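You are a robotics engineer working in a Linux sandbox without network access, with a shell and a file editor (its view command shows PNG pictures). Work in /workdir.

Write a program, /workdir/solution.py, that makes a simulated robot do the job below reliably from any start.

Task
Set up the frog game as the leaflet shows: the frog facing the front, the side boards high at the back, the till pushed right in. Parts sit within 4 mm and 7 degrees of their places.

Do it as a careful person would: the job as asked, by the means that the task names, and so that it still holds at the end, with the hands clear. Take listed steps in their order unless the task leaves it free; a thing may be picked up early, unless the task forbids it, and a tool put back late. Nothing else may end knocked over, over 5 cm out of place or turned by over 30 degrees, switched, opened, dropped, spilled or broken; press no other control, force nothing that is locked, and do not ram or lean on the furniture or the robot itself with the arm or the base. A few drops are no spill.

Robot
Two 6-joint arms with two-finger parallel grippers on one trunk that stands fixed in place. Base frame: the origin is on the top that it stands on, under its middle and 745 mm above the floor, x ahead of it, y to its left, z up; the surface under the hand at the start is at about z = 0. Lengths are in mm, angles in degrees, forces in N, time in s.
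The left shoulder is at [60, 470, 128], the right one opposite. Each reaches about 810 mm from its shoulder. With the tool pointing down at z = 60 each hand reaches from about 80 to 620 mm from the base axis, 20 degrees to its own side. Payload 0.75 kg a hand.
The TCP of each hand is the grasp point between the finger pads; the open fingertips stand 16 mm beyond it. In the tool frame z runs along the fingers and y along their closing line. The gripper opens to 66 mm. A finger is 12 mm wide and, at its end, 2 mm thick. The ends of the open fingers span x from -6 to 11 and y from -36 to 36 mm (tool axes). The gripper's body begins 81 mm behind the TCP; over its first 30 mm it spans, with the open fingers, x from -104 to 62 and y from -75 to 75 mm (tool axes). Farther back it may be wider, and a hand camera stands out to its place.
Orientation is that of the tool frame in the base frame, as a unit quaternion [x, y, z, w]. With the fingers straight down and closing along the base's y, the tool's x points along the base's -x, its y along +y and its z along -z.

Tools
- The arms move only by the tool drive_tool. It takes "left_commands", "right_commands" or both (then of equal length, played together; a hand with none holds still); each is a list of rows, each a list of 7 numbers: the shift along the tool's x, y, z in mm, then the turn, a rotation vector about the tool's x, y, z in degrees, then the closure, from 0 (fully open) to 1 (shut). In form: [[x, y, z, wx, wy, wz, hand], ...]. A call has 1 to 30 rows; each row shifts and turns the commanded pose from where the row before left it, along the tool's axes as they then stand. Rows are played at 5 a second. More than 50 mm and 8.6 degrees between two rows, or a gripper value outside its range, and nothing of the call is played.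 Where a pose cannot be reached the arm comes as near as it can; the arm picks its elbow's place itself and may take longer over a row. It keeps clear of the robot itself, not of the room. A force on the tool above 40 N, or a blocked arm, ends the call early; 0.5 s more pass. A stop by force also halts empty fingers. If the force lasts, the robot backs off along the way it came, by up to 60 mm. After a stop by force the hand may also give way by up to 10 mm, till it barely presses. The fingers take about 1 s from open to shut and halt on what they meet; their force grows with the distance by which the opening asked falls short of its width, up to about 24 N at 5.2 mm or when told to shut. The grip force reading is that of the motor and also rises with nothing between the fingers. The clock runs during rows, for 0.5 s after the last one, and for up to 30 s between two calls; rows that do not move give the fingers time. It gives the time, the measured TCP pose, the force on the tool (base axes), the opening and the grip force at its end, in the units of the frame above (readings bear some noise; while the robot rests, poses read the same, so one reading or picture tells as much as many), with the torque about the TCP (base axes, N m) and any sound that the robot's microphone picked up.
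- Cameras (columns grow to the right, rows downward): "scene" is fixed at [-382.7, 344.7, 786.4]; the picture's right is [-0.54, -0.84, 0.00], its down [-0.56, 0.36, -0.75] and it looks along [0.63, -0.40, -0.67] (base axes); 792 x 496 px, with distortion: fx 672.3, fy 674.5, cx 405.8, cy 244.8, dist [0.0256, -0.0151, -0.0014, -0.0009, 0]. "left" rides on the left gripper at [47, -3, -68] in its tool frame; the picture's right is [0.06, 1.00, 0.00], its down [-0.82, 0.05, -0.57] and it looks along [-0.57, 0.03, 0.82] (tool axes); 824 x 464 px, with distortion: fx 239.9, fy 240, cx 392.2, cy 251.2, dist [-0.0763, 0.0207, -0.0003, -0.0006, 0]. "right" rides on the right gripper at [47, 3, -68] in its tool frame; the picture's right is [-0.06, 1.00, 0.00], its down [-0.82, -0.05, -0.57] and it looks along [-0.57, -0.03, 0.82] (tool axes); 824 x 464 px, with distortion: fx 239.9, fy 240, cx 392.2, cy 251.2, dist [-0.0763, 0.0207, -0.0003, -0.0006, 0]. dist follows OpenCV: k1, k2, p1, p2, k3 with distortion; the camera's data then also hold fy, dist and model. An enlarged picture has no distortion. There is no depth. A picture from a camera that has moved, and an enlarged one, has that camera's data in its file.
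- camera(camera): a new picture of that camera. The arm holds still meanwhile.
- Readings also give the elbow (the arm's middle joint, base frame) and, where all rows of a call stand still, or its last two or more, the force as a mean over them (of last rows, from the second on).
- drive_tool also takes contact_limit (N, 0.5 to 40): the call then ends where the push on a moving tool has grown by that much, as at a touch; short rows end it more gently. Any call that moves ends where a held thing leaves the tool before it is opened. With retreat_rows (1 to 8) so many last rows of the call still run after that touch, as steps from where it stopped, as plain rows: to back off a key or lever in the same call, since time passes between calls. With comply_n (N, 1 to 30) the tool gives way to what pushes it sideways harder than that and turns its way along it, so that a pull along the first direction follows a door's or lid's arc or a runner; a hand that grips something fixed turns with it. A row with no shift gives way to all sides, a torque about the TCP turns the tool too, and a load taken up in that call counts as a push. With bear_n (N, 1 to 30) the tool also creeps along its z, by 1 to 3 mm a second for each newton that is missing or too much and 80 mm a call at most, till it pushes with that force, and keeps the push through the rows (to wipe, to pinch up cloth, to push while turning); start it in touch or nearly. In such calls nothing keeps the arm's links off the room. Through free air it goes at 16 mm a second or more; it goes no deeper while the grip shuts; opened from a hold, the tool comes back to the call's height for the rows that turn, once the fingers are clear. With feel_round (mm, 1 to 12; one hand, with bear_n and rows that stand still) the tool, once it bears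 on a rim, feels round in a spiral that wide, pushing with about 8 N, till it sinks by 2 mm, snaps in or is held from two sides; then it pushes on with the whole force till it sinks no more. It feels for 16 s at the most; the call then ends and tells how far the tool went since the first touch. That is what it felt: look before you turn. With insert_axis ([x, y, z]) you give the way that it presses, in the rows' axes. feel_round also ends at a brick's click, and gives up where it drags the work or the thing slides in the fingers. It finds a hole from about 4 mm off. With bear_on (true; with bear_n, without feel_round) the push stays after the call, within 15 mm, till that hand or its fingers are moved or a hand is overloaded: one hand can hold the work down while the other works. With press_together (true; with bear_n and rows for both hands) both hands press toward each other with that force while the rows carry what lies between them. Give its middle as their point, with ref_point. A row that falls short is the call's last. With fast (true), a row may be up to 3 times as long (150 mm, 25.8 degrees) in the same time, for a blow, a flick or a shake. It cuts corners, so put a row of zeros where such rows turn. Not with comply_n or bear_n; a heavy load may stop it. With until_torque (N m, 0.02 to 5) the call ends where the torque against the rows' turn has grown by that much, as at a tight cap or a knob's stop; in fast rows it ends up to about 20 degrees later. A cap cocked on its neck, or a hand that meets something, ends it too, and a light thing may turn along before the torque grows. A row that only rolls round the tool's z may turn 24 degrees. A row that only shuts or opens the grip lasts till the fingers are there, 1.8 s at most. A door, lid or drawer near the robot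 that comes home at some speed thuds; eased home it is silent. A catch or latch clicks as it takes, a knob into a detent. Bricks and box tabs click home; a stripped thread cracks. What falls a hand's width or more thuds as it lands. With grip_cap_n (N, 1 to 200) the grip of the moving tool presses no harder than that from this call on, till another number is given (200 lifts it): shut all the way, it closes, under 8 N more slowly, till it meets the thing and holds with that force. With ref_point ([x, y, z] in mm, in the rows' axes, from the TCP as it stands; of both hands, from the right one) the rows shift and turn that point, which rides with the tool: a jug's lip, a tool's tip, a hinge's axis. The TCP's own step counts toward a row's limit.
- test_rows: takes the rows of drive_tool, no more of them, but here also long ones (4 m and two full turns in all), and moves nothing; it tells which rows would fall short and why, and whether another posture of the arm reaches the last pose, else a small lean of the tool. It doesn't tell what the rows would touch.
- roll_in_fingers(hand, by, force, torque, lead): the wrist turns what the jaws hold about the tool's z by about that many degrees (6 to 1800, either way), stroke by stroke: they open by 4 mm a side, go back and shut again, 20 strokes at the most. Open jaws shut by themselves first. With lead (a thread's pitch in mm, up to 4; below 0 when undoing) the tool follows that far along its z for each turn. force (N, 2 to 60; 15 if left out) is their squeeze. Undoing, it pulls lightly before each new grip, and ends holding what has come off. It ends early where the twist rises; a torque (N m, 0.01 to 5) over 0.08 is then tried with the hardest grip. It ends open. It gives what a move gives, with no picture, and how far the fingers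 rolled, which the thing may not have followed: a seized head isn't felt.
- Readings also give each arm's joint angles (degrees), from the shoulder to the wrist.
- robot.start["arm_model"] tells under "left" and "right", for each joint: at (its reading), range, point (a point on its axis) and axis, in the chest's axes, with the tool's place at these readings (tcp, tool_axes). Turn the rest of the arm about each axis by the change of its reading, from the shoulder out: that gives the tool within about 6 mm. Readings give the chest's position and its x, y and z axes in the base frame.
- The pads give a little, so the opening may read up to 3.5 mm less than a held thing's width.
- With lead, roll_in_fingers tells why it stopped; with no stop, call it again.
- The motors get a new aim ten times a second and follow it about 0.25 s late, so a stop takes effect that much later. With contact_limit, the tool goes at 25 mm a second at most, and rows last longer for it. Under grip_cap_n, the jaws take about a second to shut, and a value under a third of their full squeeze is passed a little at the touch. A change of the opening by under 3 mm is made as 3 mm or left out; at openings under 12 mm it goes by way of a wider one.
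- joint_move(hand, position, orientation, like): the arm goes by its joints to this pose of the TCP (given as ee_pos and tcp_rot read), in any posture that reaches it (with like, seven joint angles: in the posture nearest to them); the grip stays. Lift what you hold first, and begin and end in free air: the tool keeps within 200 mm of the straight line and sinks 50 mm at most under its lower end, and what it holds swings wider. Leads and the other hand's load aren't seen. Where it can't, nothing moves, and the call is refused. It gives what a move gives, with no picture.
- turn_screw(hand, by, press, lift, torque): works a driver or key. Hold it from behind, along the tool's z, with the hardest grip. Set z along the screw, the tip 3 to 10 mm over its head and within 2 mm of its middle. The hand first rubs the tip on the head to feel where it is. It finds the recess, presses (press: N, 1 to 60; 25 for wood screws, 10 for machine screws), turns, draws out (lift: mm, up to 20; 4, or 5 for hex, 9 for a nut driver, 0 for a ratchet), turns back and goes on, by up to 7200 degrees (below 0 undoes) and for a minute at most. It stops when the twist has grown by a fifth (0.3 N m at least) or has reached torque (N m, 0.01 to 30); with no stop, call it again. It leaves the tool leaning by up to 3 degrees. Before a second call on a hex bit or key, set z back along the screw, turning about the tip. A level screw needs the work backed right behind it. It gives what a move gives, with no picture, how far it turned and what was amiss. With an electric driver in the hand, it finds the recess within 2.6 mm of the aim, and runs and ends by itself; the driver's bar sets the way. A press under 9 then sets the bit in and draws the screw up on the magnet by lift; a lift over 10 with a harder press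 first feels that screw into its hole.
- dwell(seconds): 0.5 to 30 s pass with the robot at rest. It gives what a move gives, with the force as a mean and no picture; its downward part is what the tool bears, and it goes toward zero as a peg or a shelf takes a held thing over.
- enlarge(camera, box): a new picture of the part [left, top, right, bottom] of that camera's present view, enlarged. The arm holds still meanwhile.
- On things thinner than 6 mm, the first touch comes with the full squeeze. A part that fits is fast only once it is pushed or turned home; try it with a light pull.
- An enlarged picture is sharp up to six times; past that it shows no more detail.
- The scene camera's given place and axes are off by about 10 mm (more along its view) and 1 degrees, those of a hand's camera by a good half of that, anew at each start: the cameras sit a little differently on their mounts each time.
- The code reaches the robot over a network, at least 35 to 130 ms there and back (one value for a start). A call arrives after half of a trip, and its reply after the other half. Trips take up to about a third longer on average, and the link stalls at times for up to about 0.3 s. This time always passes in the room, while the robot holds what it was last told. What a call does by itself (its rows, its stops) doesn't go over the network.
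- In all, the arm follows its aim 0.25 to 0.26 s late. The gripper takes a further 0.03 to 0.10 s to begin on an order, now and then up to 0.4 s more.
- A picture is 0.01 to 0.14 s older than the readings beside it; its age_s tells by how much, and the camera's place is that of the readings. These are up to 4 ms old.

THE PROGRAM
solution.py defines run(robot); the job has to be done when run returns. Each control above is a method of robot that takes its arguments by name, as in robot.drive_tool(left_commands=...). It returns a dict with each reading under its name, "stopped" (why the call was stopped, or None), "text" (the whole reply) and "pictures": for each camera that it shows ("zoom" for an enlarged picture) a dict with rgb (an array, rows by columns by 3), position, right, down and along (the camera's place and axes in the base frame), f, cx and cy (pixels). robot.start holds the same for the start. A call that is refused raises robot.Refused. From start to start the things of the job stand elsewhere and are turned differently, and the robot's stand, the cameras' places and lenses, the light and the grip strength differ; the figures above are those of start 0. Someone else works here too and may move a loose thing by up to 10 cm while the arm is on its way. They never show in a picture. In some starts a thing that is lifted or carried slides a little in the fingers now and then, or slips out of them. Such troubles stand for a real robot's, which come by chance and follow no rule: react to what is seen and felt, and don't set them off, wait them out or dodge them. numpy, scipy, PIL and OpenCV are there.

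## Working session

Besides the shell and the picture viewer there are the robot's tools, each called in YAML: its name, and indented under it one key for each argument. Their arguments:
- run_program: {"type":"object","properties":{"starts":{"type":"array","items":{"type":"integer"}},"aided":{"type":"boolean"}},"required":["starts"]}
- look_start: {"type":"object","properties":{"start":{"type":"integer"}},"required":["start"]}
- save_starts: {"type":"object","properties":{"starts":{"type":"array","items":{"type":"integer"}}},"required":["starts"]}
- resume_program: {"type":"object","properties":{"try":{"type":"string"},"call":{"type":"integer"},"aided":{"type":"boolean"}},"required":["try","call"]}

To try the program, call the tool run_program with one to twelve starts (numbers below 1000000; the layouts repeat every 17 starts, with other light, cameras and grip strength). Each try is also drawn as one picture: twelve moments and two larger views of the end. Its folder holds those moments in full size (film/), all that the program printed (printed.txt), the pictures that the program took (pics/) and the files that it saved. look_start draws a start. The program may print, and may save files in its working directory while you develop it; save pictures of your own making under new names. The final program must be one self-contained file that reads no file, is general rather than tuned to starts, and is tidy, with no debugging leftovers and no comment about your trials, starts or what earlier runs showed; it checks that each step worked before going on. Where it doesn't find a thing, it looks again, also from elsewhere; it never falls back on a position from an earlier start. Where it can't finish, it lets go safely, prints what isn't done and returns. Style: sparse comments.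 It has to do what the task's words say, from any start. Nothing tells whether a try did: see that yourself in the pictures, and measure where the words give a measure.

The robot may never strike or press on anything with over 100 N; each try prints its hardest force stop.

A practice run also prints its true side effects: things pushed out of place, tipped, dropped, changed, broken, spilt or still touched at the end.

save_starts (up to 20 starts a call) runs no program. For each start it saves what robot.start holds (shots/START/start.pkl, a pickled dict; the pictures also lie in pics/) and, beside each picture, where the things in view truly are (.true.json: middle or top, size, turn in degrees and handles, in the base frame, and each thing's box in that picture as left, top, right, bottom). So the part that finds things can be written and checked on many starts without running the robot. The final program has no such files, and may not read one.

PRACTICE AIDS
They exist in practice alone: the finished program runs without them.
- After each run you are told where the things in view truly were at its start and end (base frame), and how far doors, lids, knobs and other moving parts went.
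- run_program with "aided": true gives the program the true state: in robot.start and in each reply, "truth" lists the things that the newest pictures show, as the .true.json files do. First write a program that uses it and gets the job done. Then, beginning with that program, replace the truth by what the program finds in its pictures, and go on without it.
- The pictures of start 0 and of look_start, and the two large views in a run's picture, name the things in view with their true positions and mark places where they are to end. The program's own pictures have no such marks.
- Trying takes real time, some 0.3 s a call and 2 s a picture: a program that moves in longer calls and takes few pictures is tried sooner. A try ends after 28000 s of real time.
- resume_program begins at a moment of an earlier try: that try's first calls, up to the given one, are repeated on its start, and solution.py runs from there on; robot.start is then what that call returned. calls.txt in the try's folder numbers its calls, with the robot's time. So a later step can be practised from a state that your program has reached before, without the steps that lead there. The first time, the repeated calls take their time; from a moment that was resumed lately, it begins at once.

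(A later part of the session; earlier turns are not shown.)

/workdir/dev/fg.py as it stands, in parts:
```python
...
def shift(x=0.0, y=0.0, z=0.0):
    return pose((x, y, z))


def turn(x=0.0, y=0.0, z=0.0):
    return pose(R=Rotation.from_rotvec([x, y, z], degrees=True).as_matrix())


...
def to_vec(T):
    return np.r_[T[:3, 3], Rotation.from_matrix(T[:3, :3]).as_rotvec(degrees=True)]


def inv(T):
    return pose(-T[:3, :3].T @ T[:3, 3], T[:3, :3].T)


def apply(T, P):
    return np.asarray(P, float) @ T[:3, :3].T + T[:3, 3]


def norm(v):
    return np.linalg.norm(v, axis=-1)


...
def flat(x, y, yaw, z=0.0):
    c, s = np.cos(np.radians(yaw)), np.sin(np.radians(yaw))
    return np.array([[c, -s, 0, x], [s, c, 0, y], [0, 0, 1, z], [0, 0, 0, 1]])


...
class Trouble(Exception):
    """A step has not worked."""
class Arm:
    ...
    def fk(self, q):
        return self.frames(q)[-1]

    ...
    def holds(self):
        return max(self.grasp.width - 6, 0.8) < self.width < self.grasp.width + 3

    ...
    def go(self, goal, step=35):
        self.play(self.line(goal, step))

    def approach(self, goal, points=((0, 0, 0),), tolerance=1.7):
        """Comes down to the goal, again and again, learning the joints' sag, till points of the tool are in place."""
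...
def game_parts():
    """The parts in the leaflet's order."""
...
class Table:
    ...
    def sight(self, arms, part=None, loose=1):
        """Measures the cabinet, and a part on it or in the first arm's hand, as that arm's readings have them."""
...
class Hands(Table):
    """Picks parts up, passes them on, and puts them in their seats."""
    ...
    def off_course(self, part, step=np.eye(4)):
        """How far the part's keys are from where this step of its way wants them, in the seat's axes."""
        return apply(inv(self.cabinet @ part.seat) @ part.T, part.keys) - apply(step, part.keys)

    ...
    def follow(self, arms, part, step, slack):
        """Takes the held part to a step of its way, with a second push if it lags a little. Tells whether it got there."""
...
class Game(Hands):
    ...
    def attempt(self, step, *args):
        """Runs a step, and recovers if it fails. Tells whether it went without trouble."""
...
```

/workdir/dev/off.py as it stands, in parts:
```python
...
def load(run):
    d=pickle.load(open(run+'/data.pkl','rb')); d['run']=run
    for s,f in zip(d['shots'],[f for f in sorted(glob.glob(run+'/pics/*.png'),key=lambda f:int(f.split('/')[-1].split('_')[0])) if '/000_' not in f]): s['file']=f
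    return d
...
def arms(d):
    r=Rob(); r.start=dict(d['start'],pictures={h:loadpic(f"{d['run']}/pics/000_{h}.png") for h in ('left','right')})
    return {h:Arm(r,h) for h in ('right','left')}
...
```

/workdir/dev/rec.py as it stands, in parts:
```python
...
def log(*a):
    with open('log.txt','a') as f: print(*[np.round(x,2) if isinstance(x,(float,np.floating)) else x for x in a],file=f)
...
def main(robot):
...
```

```bash
cd /workdir; awk '/===== right side board/,/===== left side board/' runs/030_start528/log.txt | grep -v "^   \[\|approach" | cut -c1-175 | head -90
```

```text
===== right side board
plan right side board 128.59 left [67.69  0.   63.17] [ 0. 15.  0.] 6
  route right 25 [array([ 230., -340.,  240.])]
  route left 25 [array([392., 188., 200.]), array([423., 247., 137.])]
refit right side board 0.96 [ 0.23  1.44  0.09  0.   -0.01  0.05]
refit right side board 0.96 [ 0.46  0.16  0.07  0.   -0.    0.03]
grasp off [ 0.59 -1.16  0.42 -0.1   0.27 -0.22] width 4.8
meeting [250.   0. 160.] 90.0 0.0
  watch right -81.92 -80 -50
  route right 25 [array([ 354., -100.,  290.])]
  route left 25 [array([237., 257., 238.]), array([250.,  68., 223.])]
sight [(0.91, 127), (0.87, 399), (0.78, 27)] cab [-0.04 -0.46 -1.09 -0.01] slip [ 0.35  0.04 -0.85 -0.01 -0.2   0.03]
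sight [(0.89, 135), (0.9, 404), (0.76, 29)] cab [ 0.41 -0.1   0.03 -0.08] slip [ 0.04  0.04 -0.07 -0.02 -0.06  0.03]
plan right side board 13.33 right [ 7.21  0.   54.61] [  0. -40.   0.] 6
  route right 25 [array([250.,   6., 271.])]
grasp off [ 0.39 -0.52  0.8   0.21 -0.15  0.27] width 4.8
  route left 25 [array([230., 340., 240.])]
===== right side board
  route right 25 [array([228., -71., 239.]), array([ 275., -121.,  192.])]
  watch left -70.03 0 -50
  route left 25 [array([224.,   5., 223.])]
sight [(0.8, 116), (0.88, 347), (0.92, 37)] cab [-0.39  0.87  0.39  0.19] slip [-0.68  0.04 -1.59  0.07  0.1   0.06]
sight [(0.89, 131), (0.78, 374), (0.84, 38)] cab [ 0.58 -0.37  0.46  0.27] slip [-0.31 -0.01 -0.16  0.06  0.08  0.04]
lined up [ 0.57  1.23  0.18  0.56 -0.11  0.06] (0, 0)
sight [(0.91, 128), (0.79, 375), (0.82, 34)] cab [ 0.23  0.09  0.   -0.11] slip [-0.2  -0.01  0.1   0.06  0.05  0.04]
lined up [-0.02  0.64 -0.64 -0.04  0.7  -0.87] (0, 0)
sight [(0.9, 126), (0.75, 372), (0.81, 37)] cab [ 0.01 -0.26 -0.16  0.07] slip [-0.14  0.    0.03  0.05  0.05  0.03]
step [ 0.59  0.39  0.31  0.59 -0.63  0.3 ] [1.  1.2 2.5]
sight [(0.92, 121), (0.79, 372), (0.91, 35)] cab [-0.11  0.44  0.19 -0.14] slip [ 0.04  0.13 -0.15  0.17  0.02  0.18]
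step [-0.47  1.64 -0.94 -0.49  0.6  -1.07] [-4.1 -8.7 -1. ]
sight [(0.95, 114), (0.73, 317), (0.79, 29)] cab [ 0.09 -0.38  0.05  0.2 ] slip [-0.5   0.14 -0.34  0.21  6.28  0.19]
step [-0.65  2.32 12.16 -1.74  0.16 -7.05] [1.8 1.1 3.8]
sight [(0.79, 119), (0.74, 328), (0.81, 32)] cab [-0.58  0.52 -0.42 -0.11] slip [ 0.01  0.06  0.77  0.08 -0.01  0.03]
lined up [ 0.02 -1.75 -0.42 -0.03 -1.27 -0.99] (0, 0)
sight [(0.88, 120), (0.73, 328), (0.93, 28)] cab [ 0.43 -0.03  0.34  0.03] slip [-0.02  0.01 -0.54  0.06  0.03  0.03]
lined up [0.11 0.37 0.79 0.1  0.74 0.69] (0, 0)
sight [(0.9, 120), (0.74, 320), (0.83, 30)] cab [ 0.12 -0.27  0.05 -0.04] slip [-0.09  0.03  0.08  0.07  0.15  0.04]
step [1.3  1.19 0.27 1.31 0.07 0.38] [-0.7  0.7  3. ]
sight [(0.89, 121), (0.66, 314), (0.72, 25)] cab [-0.   -0.62  0.6  -0.08] slip [ 0.14  0.33 -2.16  0.29  0.04  0.23]
step [-1.01  1.95  0.05 -1.    1.92  0.16] [-5.5 -5.9  0.5]
sight [(0.85, 112), (0.72, 257), (0.88, 42)] cab [ 0.44 -0.03 -0.11 -0.03] slip [-0.08  0.3  -0.32  0.29  5.63  0.24]
step [-0.96  1.49 12.99 -1.69  2.12 -2.73] [-2.9 -0.4  7.6]
sight [(0.88, 101), (0.73, 274), (0.93, 41)] cab [-0.62  0.41 -0.31  0.05] slip [ 0.03  0.02  1.52  0.06 -0.04  0.02]
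lined up [ 0.81 -1.21 -1.6   0.81 -0.63 -1.69] (0, -1)
sight [(0.93, 97), (0.78, 272), (0.97, 36)] cab [-0.49  0.11 -0.26  0.13] slip [ 0.07  0.08  0.43  0.11 -0.2   0.06]
lined up [-0.15  0.49 -0.46 -0.1   0.17  0.03] (0, -1)
sight [(0.89, 95), (0.76, 272), (0.79, 39)] cab [-0.1   0.17 -0.02 -0.03] slip [0.02 0.06 0.14 0.09 0.05 0.05]
step [-0.06  0.41 -0.51 -0.07  0.3  -0.71] [-0.9 -0.7  1.6]
sight [(0.92, 109), (0.68, 253), (0.88, 42)] cab [ 0.91 -0.39  0.45 -0.22] slip [-0.37  0.09 -1.71  0.1   0.33  0.08]
step [-0.76  0.61  0.28 -0.87  1.66 -0.96] [-6.7 -8.1  1.9]
sight [(0.86, 79), (0.83, 196), (0.81, 43)] cab [-0.65  0.21 -0.11  0.17] slip [ 0.11 -0.01  0.76  0.05  5.52 -0.01]
step [-0.52  1.21 11.12 -1.18  1.22 -3.95] [-0.8  1.5  5.2]
sight [(0.87, 87), (0.87, 198), (0.77, 47)] cab [-0.18  0.13 -0.34  0.01] slip [-0.21 -0.02  0.71  0.01  0.54 -0.01]
lined up [ 0.46 -1.14 -0.54  0.34 -0.91 -1.87] (0, 1)
sight [(0.89, 80), (0.8, 197), (0.76, 42)] cab [ 0.89 -0.62  0.3   0.05] slip [-0.18  0.01 -1.32  0.03 -0.37  0.01]
step [ 1.23  0.19 -1.1   1.25 -0.38 -0.86] [-0.7 -1.8  2.6]
sight [(0.91, 86), (0.79, 188), (0.85, 41)] cab [ 0.09 -0.38  0.1  -0.13] slip [ 0.37  0.05 -0.98  0.06  0.47  0.04]
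step [-1.51 -0.06 -1.04 -1.62  1.1  -2.18] [-5.8 -7.5  1.3]
sight [(0.81, 101), (0.66, 262), (0.85, 47)] cab [0.   0.38 0.04 0.12] slip [-0.84  0.1   0.74  0.13 -6.4   0.07]
step [10.54  1.94 -7.38  9.17  2.87 14.29] [-2.9  0.2  6.2]
sight [(0.9, 102), (0.76, 267), (0.92, 38)] cab [-0.51  0.39 -0.33 -0.  ] slip [ 0.62  0.    0.72  0.05 -0.09  0.01]
lined up [ 0.18 -0.9  -1.68  0.24 -0.21 -0.95] (-1, 0)
sight [(0.92, 101), (0.77, 264), (0.88, 43)] cab [-0.16  0.36 -0.03  0.01] slip [ 0.24  0.08  0.32  0.1  -0.17  0.05]
step [-0.31 -1.04 -1.11 -0.29 -0.72 -0.8 ] [-1.  -0.8  1.7]
sight [(0.85, 100), (0.74, 259), (0.97, 35)] cab [ 0.57 -0.23  0.03 -0.07] slip [-0.24  0.05 -0.89  0.07  0.12  0.03]
step [-0.69  0.22 -1.12 -0.7   0.02 -1.2 ] [-4.2 -8.1 -0.1]
sight [(0.84, 86), (0.76, 205), (0.36, 44)] cab [-1.15  0.72 -0.21  0.22] slip [ 1.22 -0.01  1.94  0.04  5.69 -0.  ]
step [-0.99 -0.27 10.23 -1.71 -0.18 -5.44] [-0.3  3.2  5.3]

TROUBLE the right side board does not go in
  route left 25 [array([230., 340., 240.])]
===== right side board
meeting [250.   0. 160.] 90.0 0.0
  watch left -68.78 -80 -50
  route left 25 [array([354., 100., 290.])]
  route right 25 [array([228., -71., 239.]), array([250.,   5., 212.])]
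sight [(0.78, 87), (0.76, 220), (0.84, 37)] cab [ 1.25  0.25 -0.03 -0.08] slip [-1.47  0.04 -1.96 -0.01 -0.13  0.02]
sight [(0.79, 86), (0.78, 214), (0.8, 40)] cab [-0.11  0.23 -0.18 -0.15] slip [-0.34  0.01  0.36 -0.03 -0.12  0.  ]
plan right side board 116.02 left [67.69  0.   63.17] [ 0. 15.  0.] 6
  route left 25 [array([288., 110., 296.]), array([253.,  67., 279.])]
grasp off [ 0.07  1.11  2.38 -0.14  0.2   0.24] width 4.8
  route right 25 [array([ 240., -174.,  261.]), array([ 230., -340.,  240.])]
===== right side board
meeting [250.   0. 160.] 90.0 0.0
  watch right -80.09 -80 -50
  route right 25 [array([ 354., -100.,  290.])]
  route left 25 [array([250.,  68., 225.])]
sight [(0.88, 129), (0.89, 403), (0.58, 26)] cab [-0.72 -1.91 -0.3  -0.2 ] slip [-1.28  0.03  1.82 -0.02  0.09  0.05]
sight [(0.9, 134), (0.88, 406), (0.58, 26)] cab [-0.17  0.31 -0.09  0.02] slip [-0.33  0.03  0.3  -0.02  0.04  0.04]
plan right side board 16.53 right [ 7.21  0.   54.61] [  0. -40.   0.] 6
```

```bash
cd /workdir/dev; cat tries.py; cat tt.py; sed -n 1,140p ../src/c_models.py | grep -n -i "slot\|post\|SIDE" 
```

```text
import sys,glob,re
for run in sorted(glob.glob(f'/workdir/runs/{sys.argv[1]}_*')):
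    cur='';out={};prev=''
    for l in open(run+'/log.txt') if glob.glob(run+'/log.txt') else ():
        if l.startswith('====='): cur=l[6:].strip()
        elif l.startswith('step'):
            o=out.setdefault(cur,[])
            if prev=='lined': o.append(0)
            o[-1]+=1; prev='step'
        elif l.startswith('lined'): prev='lined'
    print(run[-3:],' | '.join(k[:1]+k.split()[-1][:2]+':'+','.join(map(str,v[:9]))+('..%d'%len(v) if len(v)>9 else '') for k,v in out.items()))
import sys,re
from off import *
run='/workdir/runs/'+sys.argv[1]; name=sys.argv[2]; a,b=int(sys.argv[3]),int(sys.argv[4])
d=pickle.load(open(run+'/data.pkl','rb'))
L=open(run+'/log.txt').read().split('\n'); notes={}; n=0
for l in L:
    if l.startswith('   ['): n=int(l.split()[1])
    elif l.startswith(('lined','step','sits','TROUBLE','pushed')): notes[n]=notes.get(n,'')+re.sub(' +',' ',l)[:75]
for s in d['shots']:
    if a<=s['n']<=b and s['n'] in notes:
        c=[t for t in s['truth'] if 'cabinet' in t['name']]
        if not c: continue
        c=c[0]; C=flat(*c['centre'][:2],c['yaw'])
        ts=[t for t in s['truth'] if name in t['name']]
        if len(sys.argv)>5: ts=sorted(ts,key=lambda t:abs(apply(inv(C),t['centre'])[0]-float(sys.argv[5])))[:1]
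        for t in ts: print(s['n'],apply(inv(C),t['centre']).round(1),wrap(t['yaw']-c['yaw']),t['tilt'],t['foot_top_z'],notes[s['n']])
45:    """A brass post with a slot; (x, y) is the slot's closed end, which lies towards yaw."""
130:SIDE = board_model([(-86, 0), (86, 0), (86, 75), (60, 75), (-86, 42)], RED)
```

```bash
cd /workdir/dev; python tries.py 030; python tt.py 030_start528 "side board" 360 640 131;  python tt.py 030_start546 "side board" 330 640 131; sed -n 40,75p ../src/c_models.py
```

```text
515 ffr:2 | pwh:3 | lbr:3 | rbr:2 | bbo:5 | rbo:4 | lbo:4 | tti:4
516 ffr:2 | pwh:3 | lbr:2 | rbr:2 | bbo:4 | rbo:5 | lbo:4 | tti:5
517 ffr:2 | pwh:3 | lbr:2 | rbr:2 | bbo:6 | rbo:4 | lbo:4 | tti:4
519 ffr:2 | pwh:3 | lbr:2 | rbr:2 | bbo:4 | rbo:3,4 | lbo:4 | tti:4
524 ffr:2 | pwh:3 | lbr:2 | rbr:2 | bbo:5 | rbo:4 | lbo:4 | tti:4
525 ffr:2 | pwh:3 | lbr:2 | rbr:2 | bbo:6 | rbo:4,3,4 | lbo:4 | tti:4
526 ffr:2 | pwh:3 | lbr:2 | rbr:2 | bbo:4 | rbo:4 | lbo:4 | tti:4
527 ffr:2,2 | pwh:3 | lbr:2 | rbr:2 | bbo:5 | rbo:4 | lbo:4 | tti:4
528 ffr:2 | pwh:3 | lbr:2 | rbr:2 | bbo:4 | rbo:3,3,3,3,3,4 | lbo:4 | tti:4
532 ffr:2 | pwh:3 | lbr:2 | rbr:2 | bbo:5 | rbo:4 | lbo:4 | tti:5
546 ffr:2 | pwh:3 | lbr:2 | rbr:2 | bbo:5 | rbo:3,3,3,1,3,3,3,3,3..10 | lbo:4 | tti:4
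547 ffr:2,2 | pwh:3 | lbr:2 | rbr:2 | bbo:4 | rbo:4 | lbo:4 | tti:4
398 [131.    0.3 145. ] 89.0 5 [100.0, 189.0] lined up [ 0.57 1.23 0.18 0.56 -0.11 0.06] (0, 0)
403 [130.7  -0.6 144. ] 90.0 5 [99.0, 189.0] lined up [-0.02 0.64 -0.64 -0.04 0.7 -0.87] (0, 0)
408 [130.7  -0.6 130. ] 90.0 5 [85.0, 174.0] step [ 0.59 0.39 0.31 0.59 -0.63 0.3 ] [1. 1.2 2.5]
413 [129.5   2.7 129. ] 89.0 5 [84.0, 173.0] step [-0.47 1.64 -0.94 -0.49 0.6 -1.07] [-4.1 -8.7 -1. ]
418 [130.5   2.5 122. ] 89.0 7 [75.0, 169.0] step [-0.65 2.32 12.16 -1.74 0.16 -7.05] [1.8 1.1 3.8]
425 [131.7  -0.9 144. ] 90.0 5 [99.0, 189.0] lined up [ 0.02 -1.75 -0.42 -0.03 -1.27 -0.99] (0, 0)
431 [130.7  -0.6 145. ] 90.0 5 [100.0, 190.0] lined up [0.11 0.37 0.79 0.1 0.74 0.69] (0, 0)
436 [131.    0.3 130. ] 90.0 5 [85.0, 174.0] step [1.3 1.19 0.27 1.31 0.07 0.38] [-0.7 0.7 3. ]
441 [129.5   2.7 129. ] 89.0 5 [84.0, 174.0] step [-1.01 1.95 0.05 -1. 1.92 0.16] [-5.5 -5.9 0.5]
446 [129.5   2.7 125. ] 89.0 5 [80.0, 169.0] step [-0.96 1.49 12.99 -1.69 2.12 -2.73] [-2.9 -0.4 7.6]
453 [131.9   0.1 143. ] 90.0 5 [98.0, 188.0] lined up [ 0.81 -1.21 -1.6 0.81 -0.63 -1.69] (0, -1)
458 [130.7  -0.6 144. ] 90.0 5 [99.0, 189.0] lined up [-0.15 0.49 -0.46 -0.1 0.17 0.03] (0, -1)
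463 [130.7  -0.6 129. ] 90.0 5 [84.0, 174.0] step [-0.06 0.41 -0.51 -0.07 0.3 -0.71] [-0.9 -0.7 1.6]
468 [130.5   2.5 129. ] 90.0 5 [83.0, 174.0] step [-0.76 0.61 0.28 -0.87 1.66 -0.96] [-6.7 -8.1 1.9]
473 [130.5   2.5 124. ] 89.0 5 [78.0, 169.0] step [-0.52 1.21 11.12 -1.18 1.22 -3.95] [-0.8 1.5 5.2]
479 [129.8  -0.4 143. ] 90.0 5 [98.0, 189.0] lined up [ 0.46 -1.14 -0.54 0.34 -0.91 -1.87] (0, 1)
484 [130.    0.6 128. ] 89.0 5 [83.0, 173.0] step [ 1.23 0.19 -1.1 1.25 -0.38 -0.86] [-0.7 -1.8 2.6]
489 [128.5   3.  128. ] 89.0 5 [82.0, 173.0] step [-1.51 -0.06 -1.04 -1.62 1.1 -2.18] [-5.8 -7.5 1.3]
494 [127.8   4.2 123. ] 90.0 7 [75.0, 171.0] step [10.54 1.94 -7.38 9.17 2.87 14.29] [-2.9 0.2 6.2]
500 [131.5  -1.9 143. ] 90.0 5 [99.0, 188.0] lined up [ 0.18 -0.9 -1.68 0.24 -0.21 -0.95] (-1, 0)
505 [131.5  -1.9 129. ] 90.0 5 [84.0, 174.0] step [-0.31 -1.04 -1.11 -0.29 -0.72 -0.8 ] [-1. -0.8 1.7]
510 [130.5   2.5 128. ] 90.0 5 [83.0, 173.0] step [-0.69 0.22 -1.12 -0.7 0.02 -1.2 ] [-4.2 -8.1 -0.1]
515 [131.5   2.3 123. ] 90.0 5 [77.0, 168.0] step [-0.99 -0.27 10.23 -1.71 -0.18 -5.44] [-0.3 3.2 5.3]TROUBLE the right side board does not go in
585 [129.8  -0.4 144. ] 90.0 5 [99.0, 189.0] lined up [-0.6 1.76 0.08 -0.7 1.07 -1.09] (0, 0)
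591 [131.7  -0.9 145. ] 90.0 5 [100.0, 189.0] lined up [-0.52 -0.44 0.18 -0.51 0.06 0.3 ] (0, 0)
596 [131.7  -0.9 129. ] 90.0 5 [84.0, 174.0] step [-0.32 -1.27 -0.45 -0.31 -0.47 -0.34] [-0.6 1.8 2.4]
601 [130.5   2.5 128. ] 90.0 5 [83.0, 173.0] step [-0.59 -1. -1.12 -0.63 -0.08 -1.6 ] [-5.7 -7.7 -1.4]
606 [130.    0.6 118. ] 90.0 1 [81.0, 156.0] step [ 0.23 0.65 -0.77 0.22 0.56 -2.33] [-0.7 3.3 0.7]
611 [131.    0.3 100. ] 90.0 0 [63.0, 138.0] step [ 1.59 0.03 -2.78 1.56 0.72 -0.16] [-2.3 -0.8 10.1]
617 [131.    0.3 100. ] 90.0 0 [63.0, 138.0] sits right side board [-0.49 1.47 -3.35 0.26 1.44 -0.25]
332 [-234.7  215.1   46. ] 51.0 0 [9.0, 84.0] sits back board [ 0.64 0.23 0.12 0.64 -0.42 -0.04]
385 [129.6  -1.3 145. ] 90.0 5 [100.0, 189.0] lined up [-1.14 0.84 -0.04 -1.13 0.74 0.1 ] (0, 0)
390 [129.6  -1.3 145. ] 90.0 5 [100.0, 189.0] lined up [-0.68 0.09 -0.03 -0.71 0.27 -0.33] (0, 0)
395 [130.   -0.3 130. ] 90.0 5 [86.0, 175.0] step [-0.29 -1.07 -0.04 -0.28 -0.74 0.04] [-0.8 0.2 2.8]
400 [129.4   4.1 130. ] 89.0 5 [86.0, 175.0] step [ 0.33 0.39 0.11 0.32 -0.38 -0. ] [-5.1 -8. -1. ]
405 [129.1   3.2 127. ] 89.0 3 [84.0, 169.0] step [ 0.46 1.51 11.4 0.2 1.31 1.99] [1.9 3.9 2.2]
411 [130.3   0.6 145. ] 90.0 5 [100.0, 190.0] lined up [ 0.71 -1. 0.9 0.58 -0.7 -0.51] (0, 0)
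416 [130.   -0.3 131. ] 90.0 5 [86.0, 175.0] step [ 0.24 -0.57 0.69 0.23 -0.74 0.56] [0. 0.8 2.6]
421 [129.4   4.1 130. ] 90.0 5 [85.0, 175.0] step [ 0.24 -0.55 -0.14 0.21 -0.29 -0.48] [-5.5 -8.9 1.3]
426 [129.4   4.1 124. ] 89.0 5 [78.0, 169.0] step [ 0.1 1.35 11.89 -0.76 -0.07 -5.23] [-0.3 3.2 3. ]
432 [130.3   0.6 145. ] 90.0 5 [100.0, 190.0] lined up [ 0.6 -0.4 0.68 0.54 0.46 0.11] (0, -1)
437 [130.9  -0.7 130. ] 90.0 5 [85.0, 175.0] step [-0.4 0.29 0.59 -0.47 -0.11 -0.13] [-0.5 -1.3 1.5]
442 [129.4   4.1 131. ] 90.0 5 [86.0, 176.0] step [0.41 1.06 1.87 0.34 0.99 1.15] [-5.8 -8.7 1.2]
447 [130.3   3.8 123. ] 90.0 5 [78.0, 168.0] step [ 0.09 0.45 10.97 -0.68 0.43 -5.31] [0.4 2.3 3.2]
453 [128.7  -1.  146. ] 90.0 5 [101.0, 190.0] lined up [-0.68 -0.19 0.94 -0.69 1.04 0.92] (0, 1)
458 [128.4   1.3 133. ] 90.0 1 [94.0, 172.0] step [ 3.61 0.62 -2.9 4.23 1.65 8.88] [-0.9 0.1 5.3]
464 [130.   -0.3 145. ] 90.0 4 [101.0, 188.0] lined up [ 0.61 -0.01 -1.23 0.79 0.98 0.97] (-1, 0)
469 [131.2   0.3 131. ] 90.0 5 [87.0, 176.0] step [ 1.02 -1.03 1.31 1.06 -1.1 1.71] [-1.2 -0.3 2.8]
474 [129.4   4.1 131. ] 90.0 5 [86.0, 176.0] step [ 0.42 0.45 1.13 0.39 -0.02 0.73] [-4. -7. 0.5]
479 [130.    2.8 125. ] 90.0 5 [80.0, 169.0] step [ 0.16 -1.24 10.84 -0.51 -0.38 -4.26] [1.1 1.4 4.5]TROUBLE the right side board does not go in
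499 [129.  -0. 145.] 90.0 5 [100.0, 190.0] lined up [-0.27 0.63 0.57 -0.36 0.84 -0.41] (0, 0)
504 [130.3   0.6 130. ] 90.0 5 [85.0, 175.0] step [ 0.53 -1.04 0.41 0.43 -1.28 -0.68] [-1.3 0.3 2. ]
509 [129.4   4.1 132. ] 90.0 5 [87.0, 176.0] step [0.29 0.03 2.24 0.28 0.93 2.17] [-5.5 -9.1 1. ]
514 [129.1   3.2 129. ] 89.0 2 [89.0, 169.0] step [ 0.51 1.62 11.38 0.45 1.98 6.96] [-5.9 -6.5 18.9]
520 [131.6   1.2 145. ] 90.0 5 [99.0, 190.0] lined up [ 0.24 -0.54 1.09 0.11 -0.17 -0.26] (0, 0)
525 [131.2   0.3 129. ] 90.0 5 [84.0, 173.0] step [-0.61 -0.14 -0.28 -0.65 0.51 -0.69] [-0.2 -1.4 1.4]
530 [129.7   5.  130. ] 90.0 5 [84.0, 175.0] step [ 0.05 0.65 0.58 -0. 1.06 -0.03] [-6.3 -7. 1.8]
535 [125.9   3.2 132. ] 91.0 1 [94.0, 171.0] step [ 3.78 2.32 11.63 3.74 5.9 13.47] [-2.7 -3.3 20. ]
541 [131.9  -1.  144. ] 91.0 4 [100.0, 189.0] lined up [-0.04 -1.48 -0.03 0.02 0.2 0.74] (0, -1)
547 [131.9  -1.  144. ] 90.0 5 [99.0, 188.0] lined up [ 0.21 -1.3 -0.79 0.18 -0.97 -1.1 ] (0, -1)
552 [130.9  -0.7 145. ] 90.0 5 [100.0, 189.0] lined up [ 0.05 -0.11 0.36 0.05 -0.2 0.33] (0, -1)
557 [131.2   0.3 130. ] 90.0 5 [85.0, 174.0] step [ 0.75 -0.07 0.26 0.71 -0.36 -0.3 ] [-1. -0.9 2.6]
562 [129.4   4.1 130. ] 90.0 5 [85.0, 174.0] step [ 0.46 0.81 0.13 0.45 0.71 -0.04] [-3.8 -9.2 -0.9]
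567 [124.6   2.6 134. ] 91.0 2 [94.0, 173.0] step [ 4.13 3.77 11.65 3.98 9.43 15.9 ] [-2.6 -4. 22.6]
574 [130.   -0.3 144. ] 90.0 5 [100.0, 189.0] lined up [ 0.16 -1.12 -0.02 0.16 -0.7 -0. ] (0, 1)
579 [129.4   0.9 129. ] 90.0 5 [84.0, 173.0] step [ 1.31 -0.64 -0.58 1.31 -0.63 -0.56] [-0.9 -0.7 3.1]
584 [128.1   3.5 129. ] 89.0 5 [84.0, 173.0] step [ 0.09 -0.17 -1.19 0.19 0.53 0.04] [ -7.5 -10. 2.8]
589 [124.    3.8 133. ] 91.0 2 [94.0, 173.0] step [ 4.54 2.26 11.22 4.37 7.98 16.01] [-4. -6.2 23.7]
595 [131.9  -1.  144. ] 90.0 4 [100.0, 188.0] lined up [ 0.43 -2.31 -0.47 0.5 -1.27 0.37] (-1, 0)
601 [130.3  -2.5 143. ] 90.0 5 [99.0, 188.0] lined up [-0.73 -0.29 -0.51 -0.79 0.01 -1.08] (-1, 0)
606 [130.6  -1.6 130. ] 90.0 5 [85.0, 174.0] step [-0.28 -0.56 0.74 -0.28 -0.49 0.74] [0.4 0.2 1.8]
611 [130.3   3.8 130. ] 90.0 5 [85.0, 174.0] step [ 0.08 -0.86 0.18 0.1 -0.35 0.31] [-1.3 -4.3 -1.1]
616 [130.3   0.6 120. ] 90.0 0 [82.0, 157.0] step [ 0.98 -1.43 -1.01 0.98 -1.26 -1.59] [ 0.6 -0.4 3.4]
621 [130.   -0.3 101. ] 90.0 1 [62.0, 139.0] step [ 0.87 0.06 -0.57 0.85 0.33 2.26] [-0.5 0.4 7.4]
627 [130.   -0.3 100. ] 90.0 0 [63.0, 138.0] sits right side board [-0.17 -0.13 -3.36 0.39 -0.16 -0.38]
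636 [130.   -0.3 100. ] 90.0 0 [63.0, 138.0] TROUBLE the left arm was stopped: stopped in row 7 (left hand): the held th
        return ramp(r, 0.15, 0.3)
    return ramp(light, 4.5, 4.2) * ramp(np.abs(r), 0.25, 0.12)


def channel(x, y, yaw):
    """A brass post with a slot; (x, y) is the slot's closed end, which lies towards yaw."""
    cheeks = [slab([(3.5 * s, 0), (7.5 * s, 0), (7.5 * s, 32), (5 * s, 32), (3.5 * s, 29)], 0, (0, -8))
              for s in (-1, 1)]
    return [Solid(apply(flat(x, y, yaw, TOP), p), BRASS) for p in cheeks + [box((0, 2.5), (-7.5, 7.5), (0, 32))]]


def cabinet_model():
    solids = [Solid(box((-140, 140), (-110, 110), (TOP - 8, TOP)), GREEN),
              Solid(box((-140, 140), (-110, 110), (0, 9)), BROWN, creases=True)]
    for s in (-1, 1):
        solids += [Solid(lathe((s * x, y), 2, [(TOP, 3), (TOP + 9.5, 3), (TOP + 11.2, 1.5)]), BRASS)
                   for x, y in ((20, 35), (56, -60), (114, -60))]
        solids += channel(119.2 * s, 100.2, 90 - 90 * s) + channel(131.1, 87.2 * s, 90 * s)
        solids += channel(-131.1, 87.2 * s, 90 * s)
        fork = (19.2 * s, 22.8 * s)
        solids.append(Solid(box(fork, (-68.9, -51.1), (TOP, TOP + 21)), BRASS))
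        solids += [Solid(slab(np.array([(3.6, 21), (8.9, 21), (8.9, 34), (5.1, 34), (3.6, 31)]) * (t, 1)
                              + (-60, TOP), 0, fork), BRASS) for t in (-1, 1)]
        solids += [Solid(box((a * s, b * s), (-110, 110), (9, TOP - 8)), BROWN, creases=True)
                   for a, b in ((52, 60), (129, 140))]
    holes = ((-85, 45), (85, 45), (-85, -60), (0, -60), (85, -60))
    return Model(solids, [(x, y, 16.85, TOP, GREEN) for x, y in holes])


def frog_model():
    solids = [Solid(box((-27, 27), (-28, 28), (0, 12)), BRASS, creases=True),
              Solid(egg((0, 4, 26), (16, 22, 15)), BRASS),
              Solid(egg((0, -14.3, 46.7), (16.4, 16.6, 5.9), -31), BRASS),
              Solid(egg((0, -17, 33), (16, 15, 3), 10), BRASS),
              Solid(egg((0, -16, 39.5), (13.6, 10.7, 5.2)), BROWN, seen=False)]
    for s in (-1, 1):
```

```bash
cd /workdir/dev; cat > rsb.py <<'E'
import sys,re
from off import *
nums=lambda l:np.array([float(x) for x in re.findall(r'-?\d+\.\d*(?:e-?\d+)?',l)])
name=sys.argv[1]
for run in [r for t in sys.argv[2:] for r in sorted(glob.glob(f'/workdir/runs/{t}*'))]:
    d=load(run); A=arms(d); cur='';n=0;tries=[];prev=''
    for l in open(run+'/log.txt'):
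        if l.startswith('====='): cur=l[6:].strip()
        elif l.startswith('   ['): n=int(l.split()[1])
        elif cur==name and l.startswith('lined'): lined=(n,nums(l)[:6]); prev='l'
        elif cur==name and l.startswith('step'):
            if prev=='l': tries.append([lined])
            tries[-1].append((n,nums(l)[:6])); prev='s'
    hand='right' if 'right' in name else 'left'; a=A[hand]
    for t in tries:
        if len(t)<4: continue
        s=[s for s in d['shots'] if s['n']==t[1][0]][0]; c=[x for x in s['truth'] if 'cabinet' in x['name']][0]; R=flat(0,0,c['yaw']+(0 if 'back' in name else 90))[:3,:3]
        out=[]
        for n,_ in t[1:4]:
            m=[m for m in d['moves'] if m[0]==hand and m[1]<n][-1]
            out.append(((a.fk(m[3])-a.fk(m[2]))[:3,3]@R).round(1))
        dq=m=[m for m in d['moves'] if m[0]==hand and m[1]<t[2][0]][-1]
        print(run[-3:],'IN ' if max(t[3][1][[2,5]])<5 else '---','y',*[x[1][[1,4]].round(1) for x in t[1:4]],'x',t[2][1][3].round(1),t[3][1][3].round(1),'| read',*out[:2],(m[3]-m[2]).round(1))
E
python rsb.py "right side board" 026 030 | sed 's/  */ /g; s/\[ /[/g'
```

```text
514 IN y [-0.4 -0.1] [-0.8 0.2] [-0.8 0.4] x -0.4 0.6 | read [1.1 0.2 -0.5] [-2.3 0.3 -2.5] [0.4 0.3 0.1 0.1 -0. -0.2]
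515 IN y [-0.6 0.3] [0.4 0.6] [0.5 0.6] x -0.0 0.8 | read [1.8 -0.6 0.6] [-1.5 -0.1 -0.8] [0.1 -0.2 0.4 0.1 -0.4 -0.2]
516 IN y [0.5 -0.6] [1.5 0.9] [1. 0.7] x 0.1 1.0 | read [1.4 -0.3 -0.9] [-2. 0.9 -1.7] [0.3 0.1 0.1 0.1 -0. 0.2]
517 IN y [0.1 -0.1] [-0.2 0.2] [0.4 0.9] x -0.1 0.8 | read [0.4 -0.6 -0.1] [-1.8 0. -0.7] [0.1 -0.1 0.1 0.4 0.1 -0.3]
518 --- y [1.4 0.2] [0.7 0.6] [1.2 -0. ] x -0.6 -1.4 | read [-0.2 0.6 -0.4] [-2.8 1.1 -2.7] [0.6 0.5 0. -0. 0.1 0.6]
518 IN y [0.6 -0.2] [-0.3 0.1] [-0.5 0.4] x -0.1 0.8 | read [-0.4 -0.2 -1. ] [-2.2 0.3 -1.6] [0.5 0.3 0.1 0. 0.1 0.4]
519 --- y [1.5 1. ] [-0.9 0.4] [1.7 0.7] x -0.7 -0.9 | read [0.2 -0.7 0.3] [-2.6 0.7 -0.1] [0.6 -0. 0.1 -0.1 0.1 0.2]
519 IN y [-0.4 -0.2] [-1.7 -0.2] [-0.5 0.4] x -0.4 0.4 | read [0.4 -0.9 -0.3] [-2.7 -0.5 -1.8] [0.6 0.2 0.2 -0.1 0.3 -0.1]
520 --- y [0.3 -0.1] [1.3 1.5] [2.2 0.6] x -0.3 -0.7 | read [0.3 0.3 -0.4] [-2.5 0.9 -0.3] [0.5 0.1 -0. -0. 0.4 0.1]
520 --- y [0. -0.] [0.1 0.5] [-3.5 -2.6] x -0.4 1.3 | read [0.7 0.1 -0.9] [-2.6 0.6 -1.4] [0.5 0. 0.3 -0.1 0. 0.2]
520 --- y [-0.4 0.7] [1.3 1.5] [-0.2 1. ] x -0.3 -0.2 | read [0.6 0.6 -0.4] [-2.7 1.1 -1.3] [0.6 0.2 0.1 -0.1 0.2 0.4]
521 IN y [-1.4 -0.8] [-0.1 0.1] [-0.7 0.2] x 0.7 0.6 | read [-0.9 -1. -0.6] [-2.1 -0.3 -0.5] [0.3 -0.2 0.3 -0.1 0.1 0.2]
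522 IN y [-1.1 -0.4] [1.4 0.7] [0.7 1.1] x -0.3 0.7 | read [0.2 0.1 0.1] [-2.6 0.5 -1.6] [0.6 0.2 0.1 -0.3 0.4 0.7]
529 --- y [0.3 -0. ] [0.6 0.7] [2.1 1.2] x 0.9 0.7 | read [-0.7 0.1 0.9] [-2. 0.9 1.2] [0.5 -0.2 0.1 -0.4 0.3 0.5]
529 --- y [-0.2 -0.2] [0.3 0.4] [1.1 0.3] x 0.7 -0.4 | read [0.1 -0.3 0.8] [-2.1 1.1 -0.2] [0.6 0.1 0. -0.6 0.5 0.9]
529 IN y [-0.9 -0.1] [0. -0.2] [-0.6 -0.2] x 0.4 0.9 | read [1. -0.4 -0.7] [-1.1 0.3 -0.4] [0.2 -0.3 0.5 -0.6 -0.5 0.5]
532 IN y [-0.6 -0.5] [-1.9 -0.6] [-0.6 -0.2] x -0.3 0.5 | read [0.2 -0.3 -1.3] [-2.5 0. -1.7] [0.4 0. 0.3 -0. 0.1 -0. ]
533 IN y [0.5 -0.6] [-0.1 0.7] [0.8 1.3] x 0.1 0.8 | read [-0.3 -0. 1.7] [-1.6 0.3 0.7] [0.2 -0.2 0.1 0. 0.1 -0.1]
515 IN y [-1.8 -1.8] [-1.1 -0.4] [0.1 0.8] x -0.2 0.3 | read [0.3 -0.6 -0.7] [-2.5 -0.9 -1.5] [0.5 -0.2 0.6 -0.4 0.1 0.4]
516 IN y [0. -0.9] [3.5 1.3] [-3.3 -0.8] x 0.1 0.0 | read [1.4 -0.2 0.4] [-1.8 1.8 0. ] [0.4 0.3 -0.4 0.1 0.5 0.4]
517 IN y [0. -0.3] [0.2 0.9] [0. 0.7] x 0.2 0.8 | read [0.2 -0.2 0. ] [-2.4 0.6 -0.7] [0.5 -0.1 0.4 -0.5 -0. 0.4]
519 --- y [1. 0.2] [0.6 1. ] [1.8 0.6] x -1.1 -0.8 | read [0.7 0.4 -0.3] [-2.8 0.7 -2.3] [0.4 0.4 -0.1 0.4 0.2 -0.3]
519 IN y [1.6 -0. ] [-0.4 0. ] [-2.4 -1. ] x -1.0 0.2 | read [0.5 -0.3 0.2] [-2.4 0.3 -0.2] [0.6 0.3 -0.1 -0.1 0.6 0.4]
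524 IN y [-0.6 -0.7] [0.2 0.1] [0.4 0.4] x -0.3 0.8 | read [1. -0.3 0.2] [-2.5 0.1 -0.8] [0.4 0.1 0.1 -0. 0.4 0.3]
525 --- y [-0.2 -0.2] [0.4 0.1] [0.6 1.4] x 0.8 0.4 | read [0.2 -0.3 -0.4] [-1.9 1. -1.6] [0.5 0.2 0.2 -0.5 0.1 0.9]
525 --- y [-0. 0.5] [0.6 -0.2] [3.2 1.8] x -0.1 -0.5 | read [-0.2 0.3 -0.2] [-1.6 0.8 -1.8] [0.3 0.1 0.4 -0.4 -0.3 0.3]
525 IN y [-0.1 0.6] [-0.3 1.7] [1.9 2.8] x -0.3 0.2 | read [0.3 0.5 -0.4] [-2.6 0.7 -1.4] [0.5 0.1 0.3 -0.2 0.2 0.1]
526 IN y [-0.8 -0.6] [-1.6 -1. ] [1.5 1.2] x -0.6 0.6 | read [0.1 -0.4 1.4] [-2.1 -0.3 -0.4] [0.2 -0.2 0.1 0.4 0. -0.1]
527 IN y [-1.3 -0.8] [0.3 0. ] [-0.3 0.3] x -0.4 0.5 | read [0.2 -1.2 -0.4] [-2.3 0.6 -0.7] [0.4 0.1 -0. 0.2 0.3 -0.1]
528 --- y [0.4 -0.6] [1.6 0.6] [2.3 0.2] x -0.5 -1.7 | read [0.4 -0.1 0.3] [-2.4 0.9 -1. ] [0.4 -0. 0.2 -0.1 0.1 0.7]
528 --- y [1.2 0.1] [2. 1.9] [1.5 2.1] x -1.0 -1.7 | read [0.7 0.3 0.4] [-2.3 1.8 -0.6] [0.5 0.2 -0. -0.2 0.3 0.2]
528 --- y [0.4 0.3] [0.6 1.7] [1.2 1.2] x -0.9 -1.2 | read [-0.1 0.5 -0.6] [-2.1 0.5 -1.3] [0.3 0.1 0. 0.3 0.3 -0.3]
528 --- y [0.2 -0.4] [-0.1 1.1] [1.9 2.9] x -1.6 9.2 | read [1.7 -0.8 -1.6] [-3. 0.8 -2. ] [0.6 0.2 0.3 -0.2 0.3 0. ]
528 --- y [-1. -0.7] [0.2 0. ] [-0.3 -0.2] x -0.7 -1.7 | read [-0.1 -0.5 -0.6] [-1.7 -0.2 -2. ] [0.4 0.2 0.2 -0.3 0.3 0.3]
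528 IN y [-1.3 -0.5] [-1. -0.1] [0.6 0.6] x -0.6 0.2 | read [-0.4 -0.7 -0.5] [-2.7 -0. -1.6] [0.3 -0.1 0.3 0.1 0.1 -0.1]
532 IN y [-0.4 -0.5] [-1.3 -0.6] [-0.4 -0.9] x -0.3 0.5 | read [-0.2 0. 0.6] [-2.2 -0.5 -0.8] [0.3 -0.1 0.3 0.1 0.1 -0.2]
546 --- y [-1.1 -0.7] [0.4 -0.4] [1.5 1.3] x 0.3 0.2 | read [-0.2 -0.5 0.8] [-1.7 -0.7 -0.7] [0.1 -0.2 0.4 0.1 -0.1 -0.2]
546 --- y [-0.6 -0.7] [-0.6 -0.3] [1.4 -0.1] x 0.2 -0.8 | read [0.1 -0.6 0.8] [-1.6 -0.6 -0.3] [-0. -0.3 0.3 0.5 -0.1 -0.6]
546 --- y [0.3 -0.1] [1.1 1. ] [0.4 0.4] x 0.3 -0.7 | read [-0.2 -0. 0.6] [-1.9 0.8 0.7] [0.3 -0.1 -0.2 0.5 0.5 -0.6]
546 --- y [-1. -1.1] [0.4 -0. ] [-1.2 -0.4] x 0.4 -0.5 | read [0.6 -0.7 1.8] [-0.5 -0.6 0.4] [-0. -0.1 -0. 0.4 0.2 -0.5]
546 --- y [-1. -1.3] [0. 0.9] [1.6 2. ] x 0.3 0.4 | read [0.4 -1.2 0.4] [-1.4 -1.1 0.8] [-0.1 -0.5 0.1 0.9 -0.1 -1. ]
546 --- y [-0.1 0.5] [0.6 1.1] [2.3 5.9] x -0.0 3.7 | read [-0.2 -0.3 -0.6] [-2. 1. 0.] [0.2 -0.2 0. 0.7 -0.1 -0.7]
546 --- y [-0.1 -0.4] [0.8 0.7] [3.8 9.4] x 0.4 4.0 | read [0.4 -0.1 0.2] [-1.3 0.6 -0.4] [0.2 -0. -0. 0.4 0.1 -0.4]
546 --- y [-0.6 -0.6] [-0.2 0.5] [2.3 8. ] x 0.2 4.4 | read [0.7 -0. -0.1] [-2. 0.2 -0.6] [0.3 -0.1 0.2 0. 0.3 -0.5]
546 IN y [-0.6 -0.5] [-0.9 -0.4] [-1.4 -1.3] x 0.1 1.0 | read [-0.1 -0.6 0.8] [-1.3 -0.3 -0.1] [0.3 -0. 0.1 -0. 0.4 -0.1]
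547 IN y [0.6 -0.3] [-0.3 -0. ] [0.1 -0.3] x -0.1 1.0 | read [0.7 0.2 -0.4] [-1.9 0.1 -1.3] [0.4 0.2 0. -0.1 0.1 0.6]
```

```bash
cd /workdir/dev; cat > exp1.py <<'E'
"""experiment: ways for the right side board's front end"""
import rec
from rec import *
end=86
def P(x,zb,zf,yf): return shift(end+x,0,zb)@turn(z=-np.degrees(yf/2/end))@turn(y=np.degrees((zf-zb)/2/end))@shift(-end)
class Done(BaseException): pass
insert0=fg.Hands.insert; N=[0]
def insert(self,arms,part,aside):
    if part.name!='right side board': return insert0(self,arms,part,aside)
    arm=arms[0]; go=lambda T,s=5: arm.go(self.cabinet@part.seat@T@inv(arm.hold),s)
    if N[0]>=20: raise Done()
    while N[0]<20:
        kind='ABCD'[(N[0]+N[0]//4)%4]; N[0]+=1; first=part.way[0]
        for _ in range(3):
            arm.approach(self.cabinet@part.seat@first@inv(arm.hold),apply(arm.hold,part.keys),1.0)
            self.sight(arms,part); miss=self.off_course(part,first)
            if norm(miss[:,:2]).max()<1.3 and np.abs(miss[:,2]).max()<3: break
        outside=arm.fk(arm.aim)
        try:
            if not self.follow(arms,part,part.way[1],4.4): rec.log('EXP',kind,'back'); continue
            self.follow(arms,part,P(2,23,38,-1.3*(kind=='B')),4.4)
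            y=self.off_course(part,part.way[2])[0,1]
            if kind=='C':
                for T in (P(2.5,22,30,0),P(2.7,22,29,-4),P(2.9,22,28,4)): go(T)
            yf={'A':0,'B':-1.3,'C':0,'D':np.clip(-y-0.8,-3,3)}[kind]
            if kind=='D': go(P(2,23,38,yf))
            ok=self.follow(arms,part,P(3,21,21,yf),4.4)
            rec.log('EXP',kind,'IN' if ok else '--',round(y,1),self.off_course(part,part.way[3]).ravel().round(1),to_vec(arm.hold@arm.grasp.T).round(1))
        finally:
            if arm.holds(): arm.go(outside,8)
        if abs(to_vec(arm.hold@arm.grasp.T)[4])>14: raise Trouble('regrasp')
    raise Done()
fg.Hands.insert=insert
def assemble(self):
    self.attempt(self.get_bearings); self.attempt(self.survey,self.parts[:4]+[self.till]); self.attempt(self.find_rack)
    try:
        for part in self.parts[4:6]:
            for _ in range(14):
                if not part.seated: rec.log('=====',part.name); self.attempt(self.fit_in,part)
    except Done: pass
    raise Done()
fg.Game.assemble=assemble
def run(robot):
    try: rec.main(robot)
    except Done: pass
E
cd ..; cat > solution.py <<'E'
import sys; sys.path.insert(0,'/workdir/dev')
from exp1 import run
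E
cd dev; python -c "import exp1; import numpy as np; from fg import *; print(apply(exp1.P(2,23,38,-4),[(-86,0,0),(86,0,0)]), exp1.P(2,23,38,0)-game_parts()[5].way[2])"
```

```text
[[-83.3   -3.98  37.98]
 [ 88.     0.    23.  ]] [[0. 0. 0. 0.]
 [0. 0. 0. 0.]
 [0. 0. 0. 0.]
 [0. 0. 0. 0.]]
```

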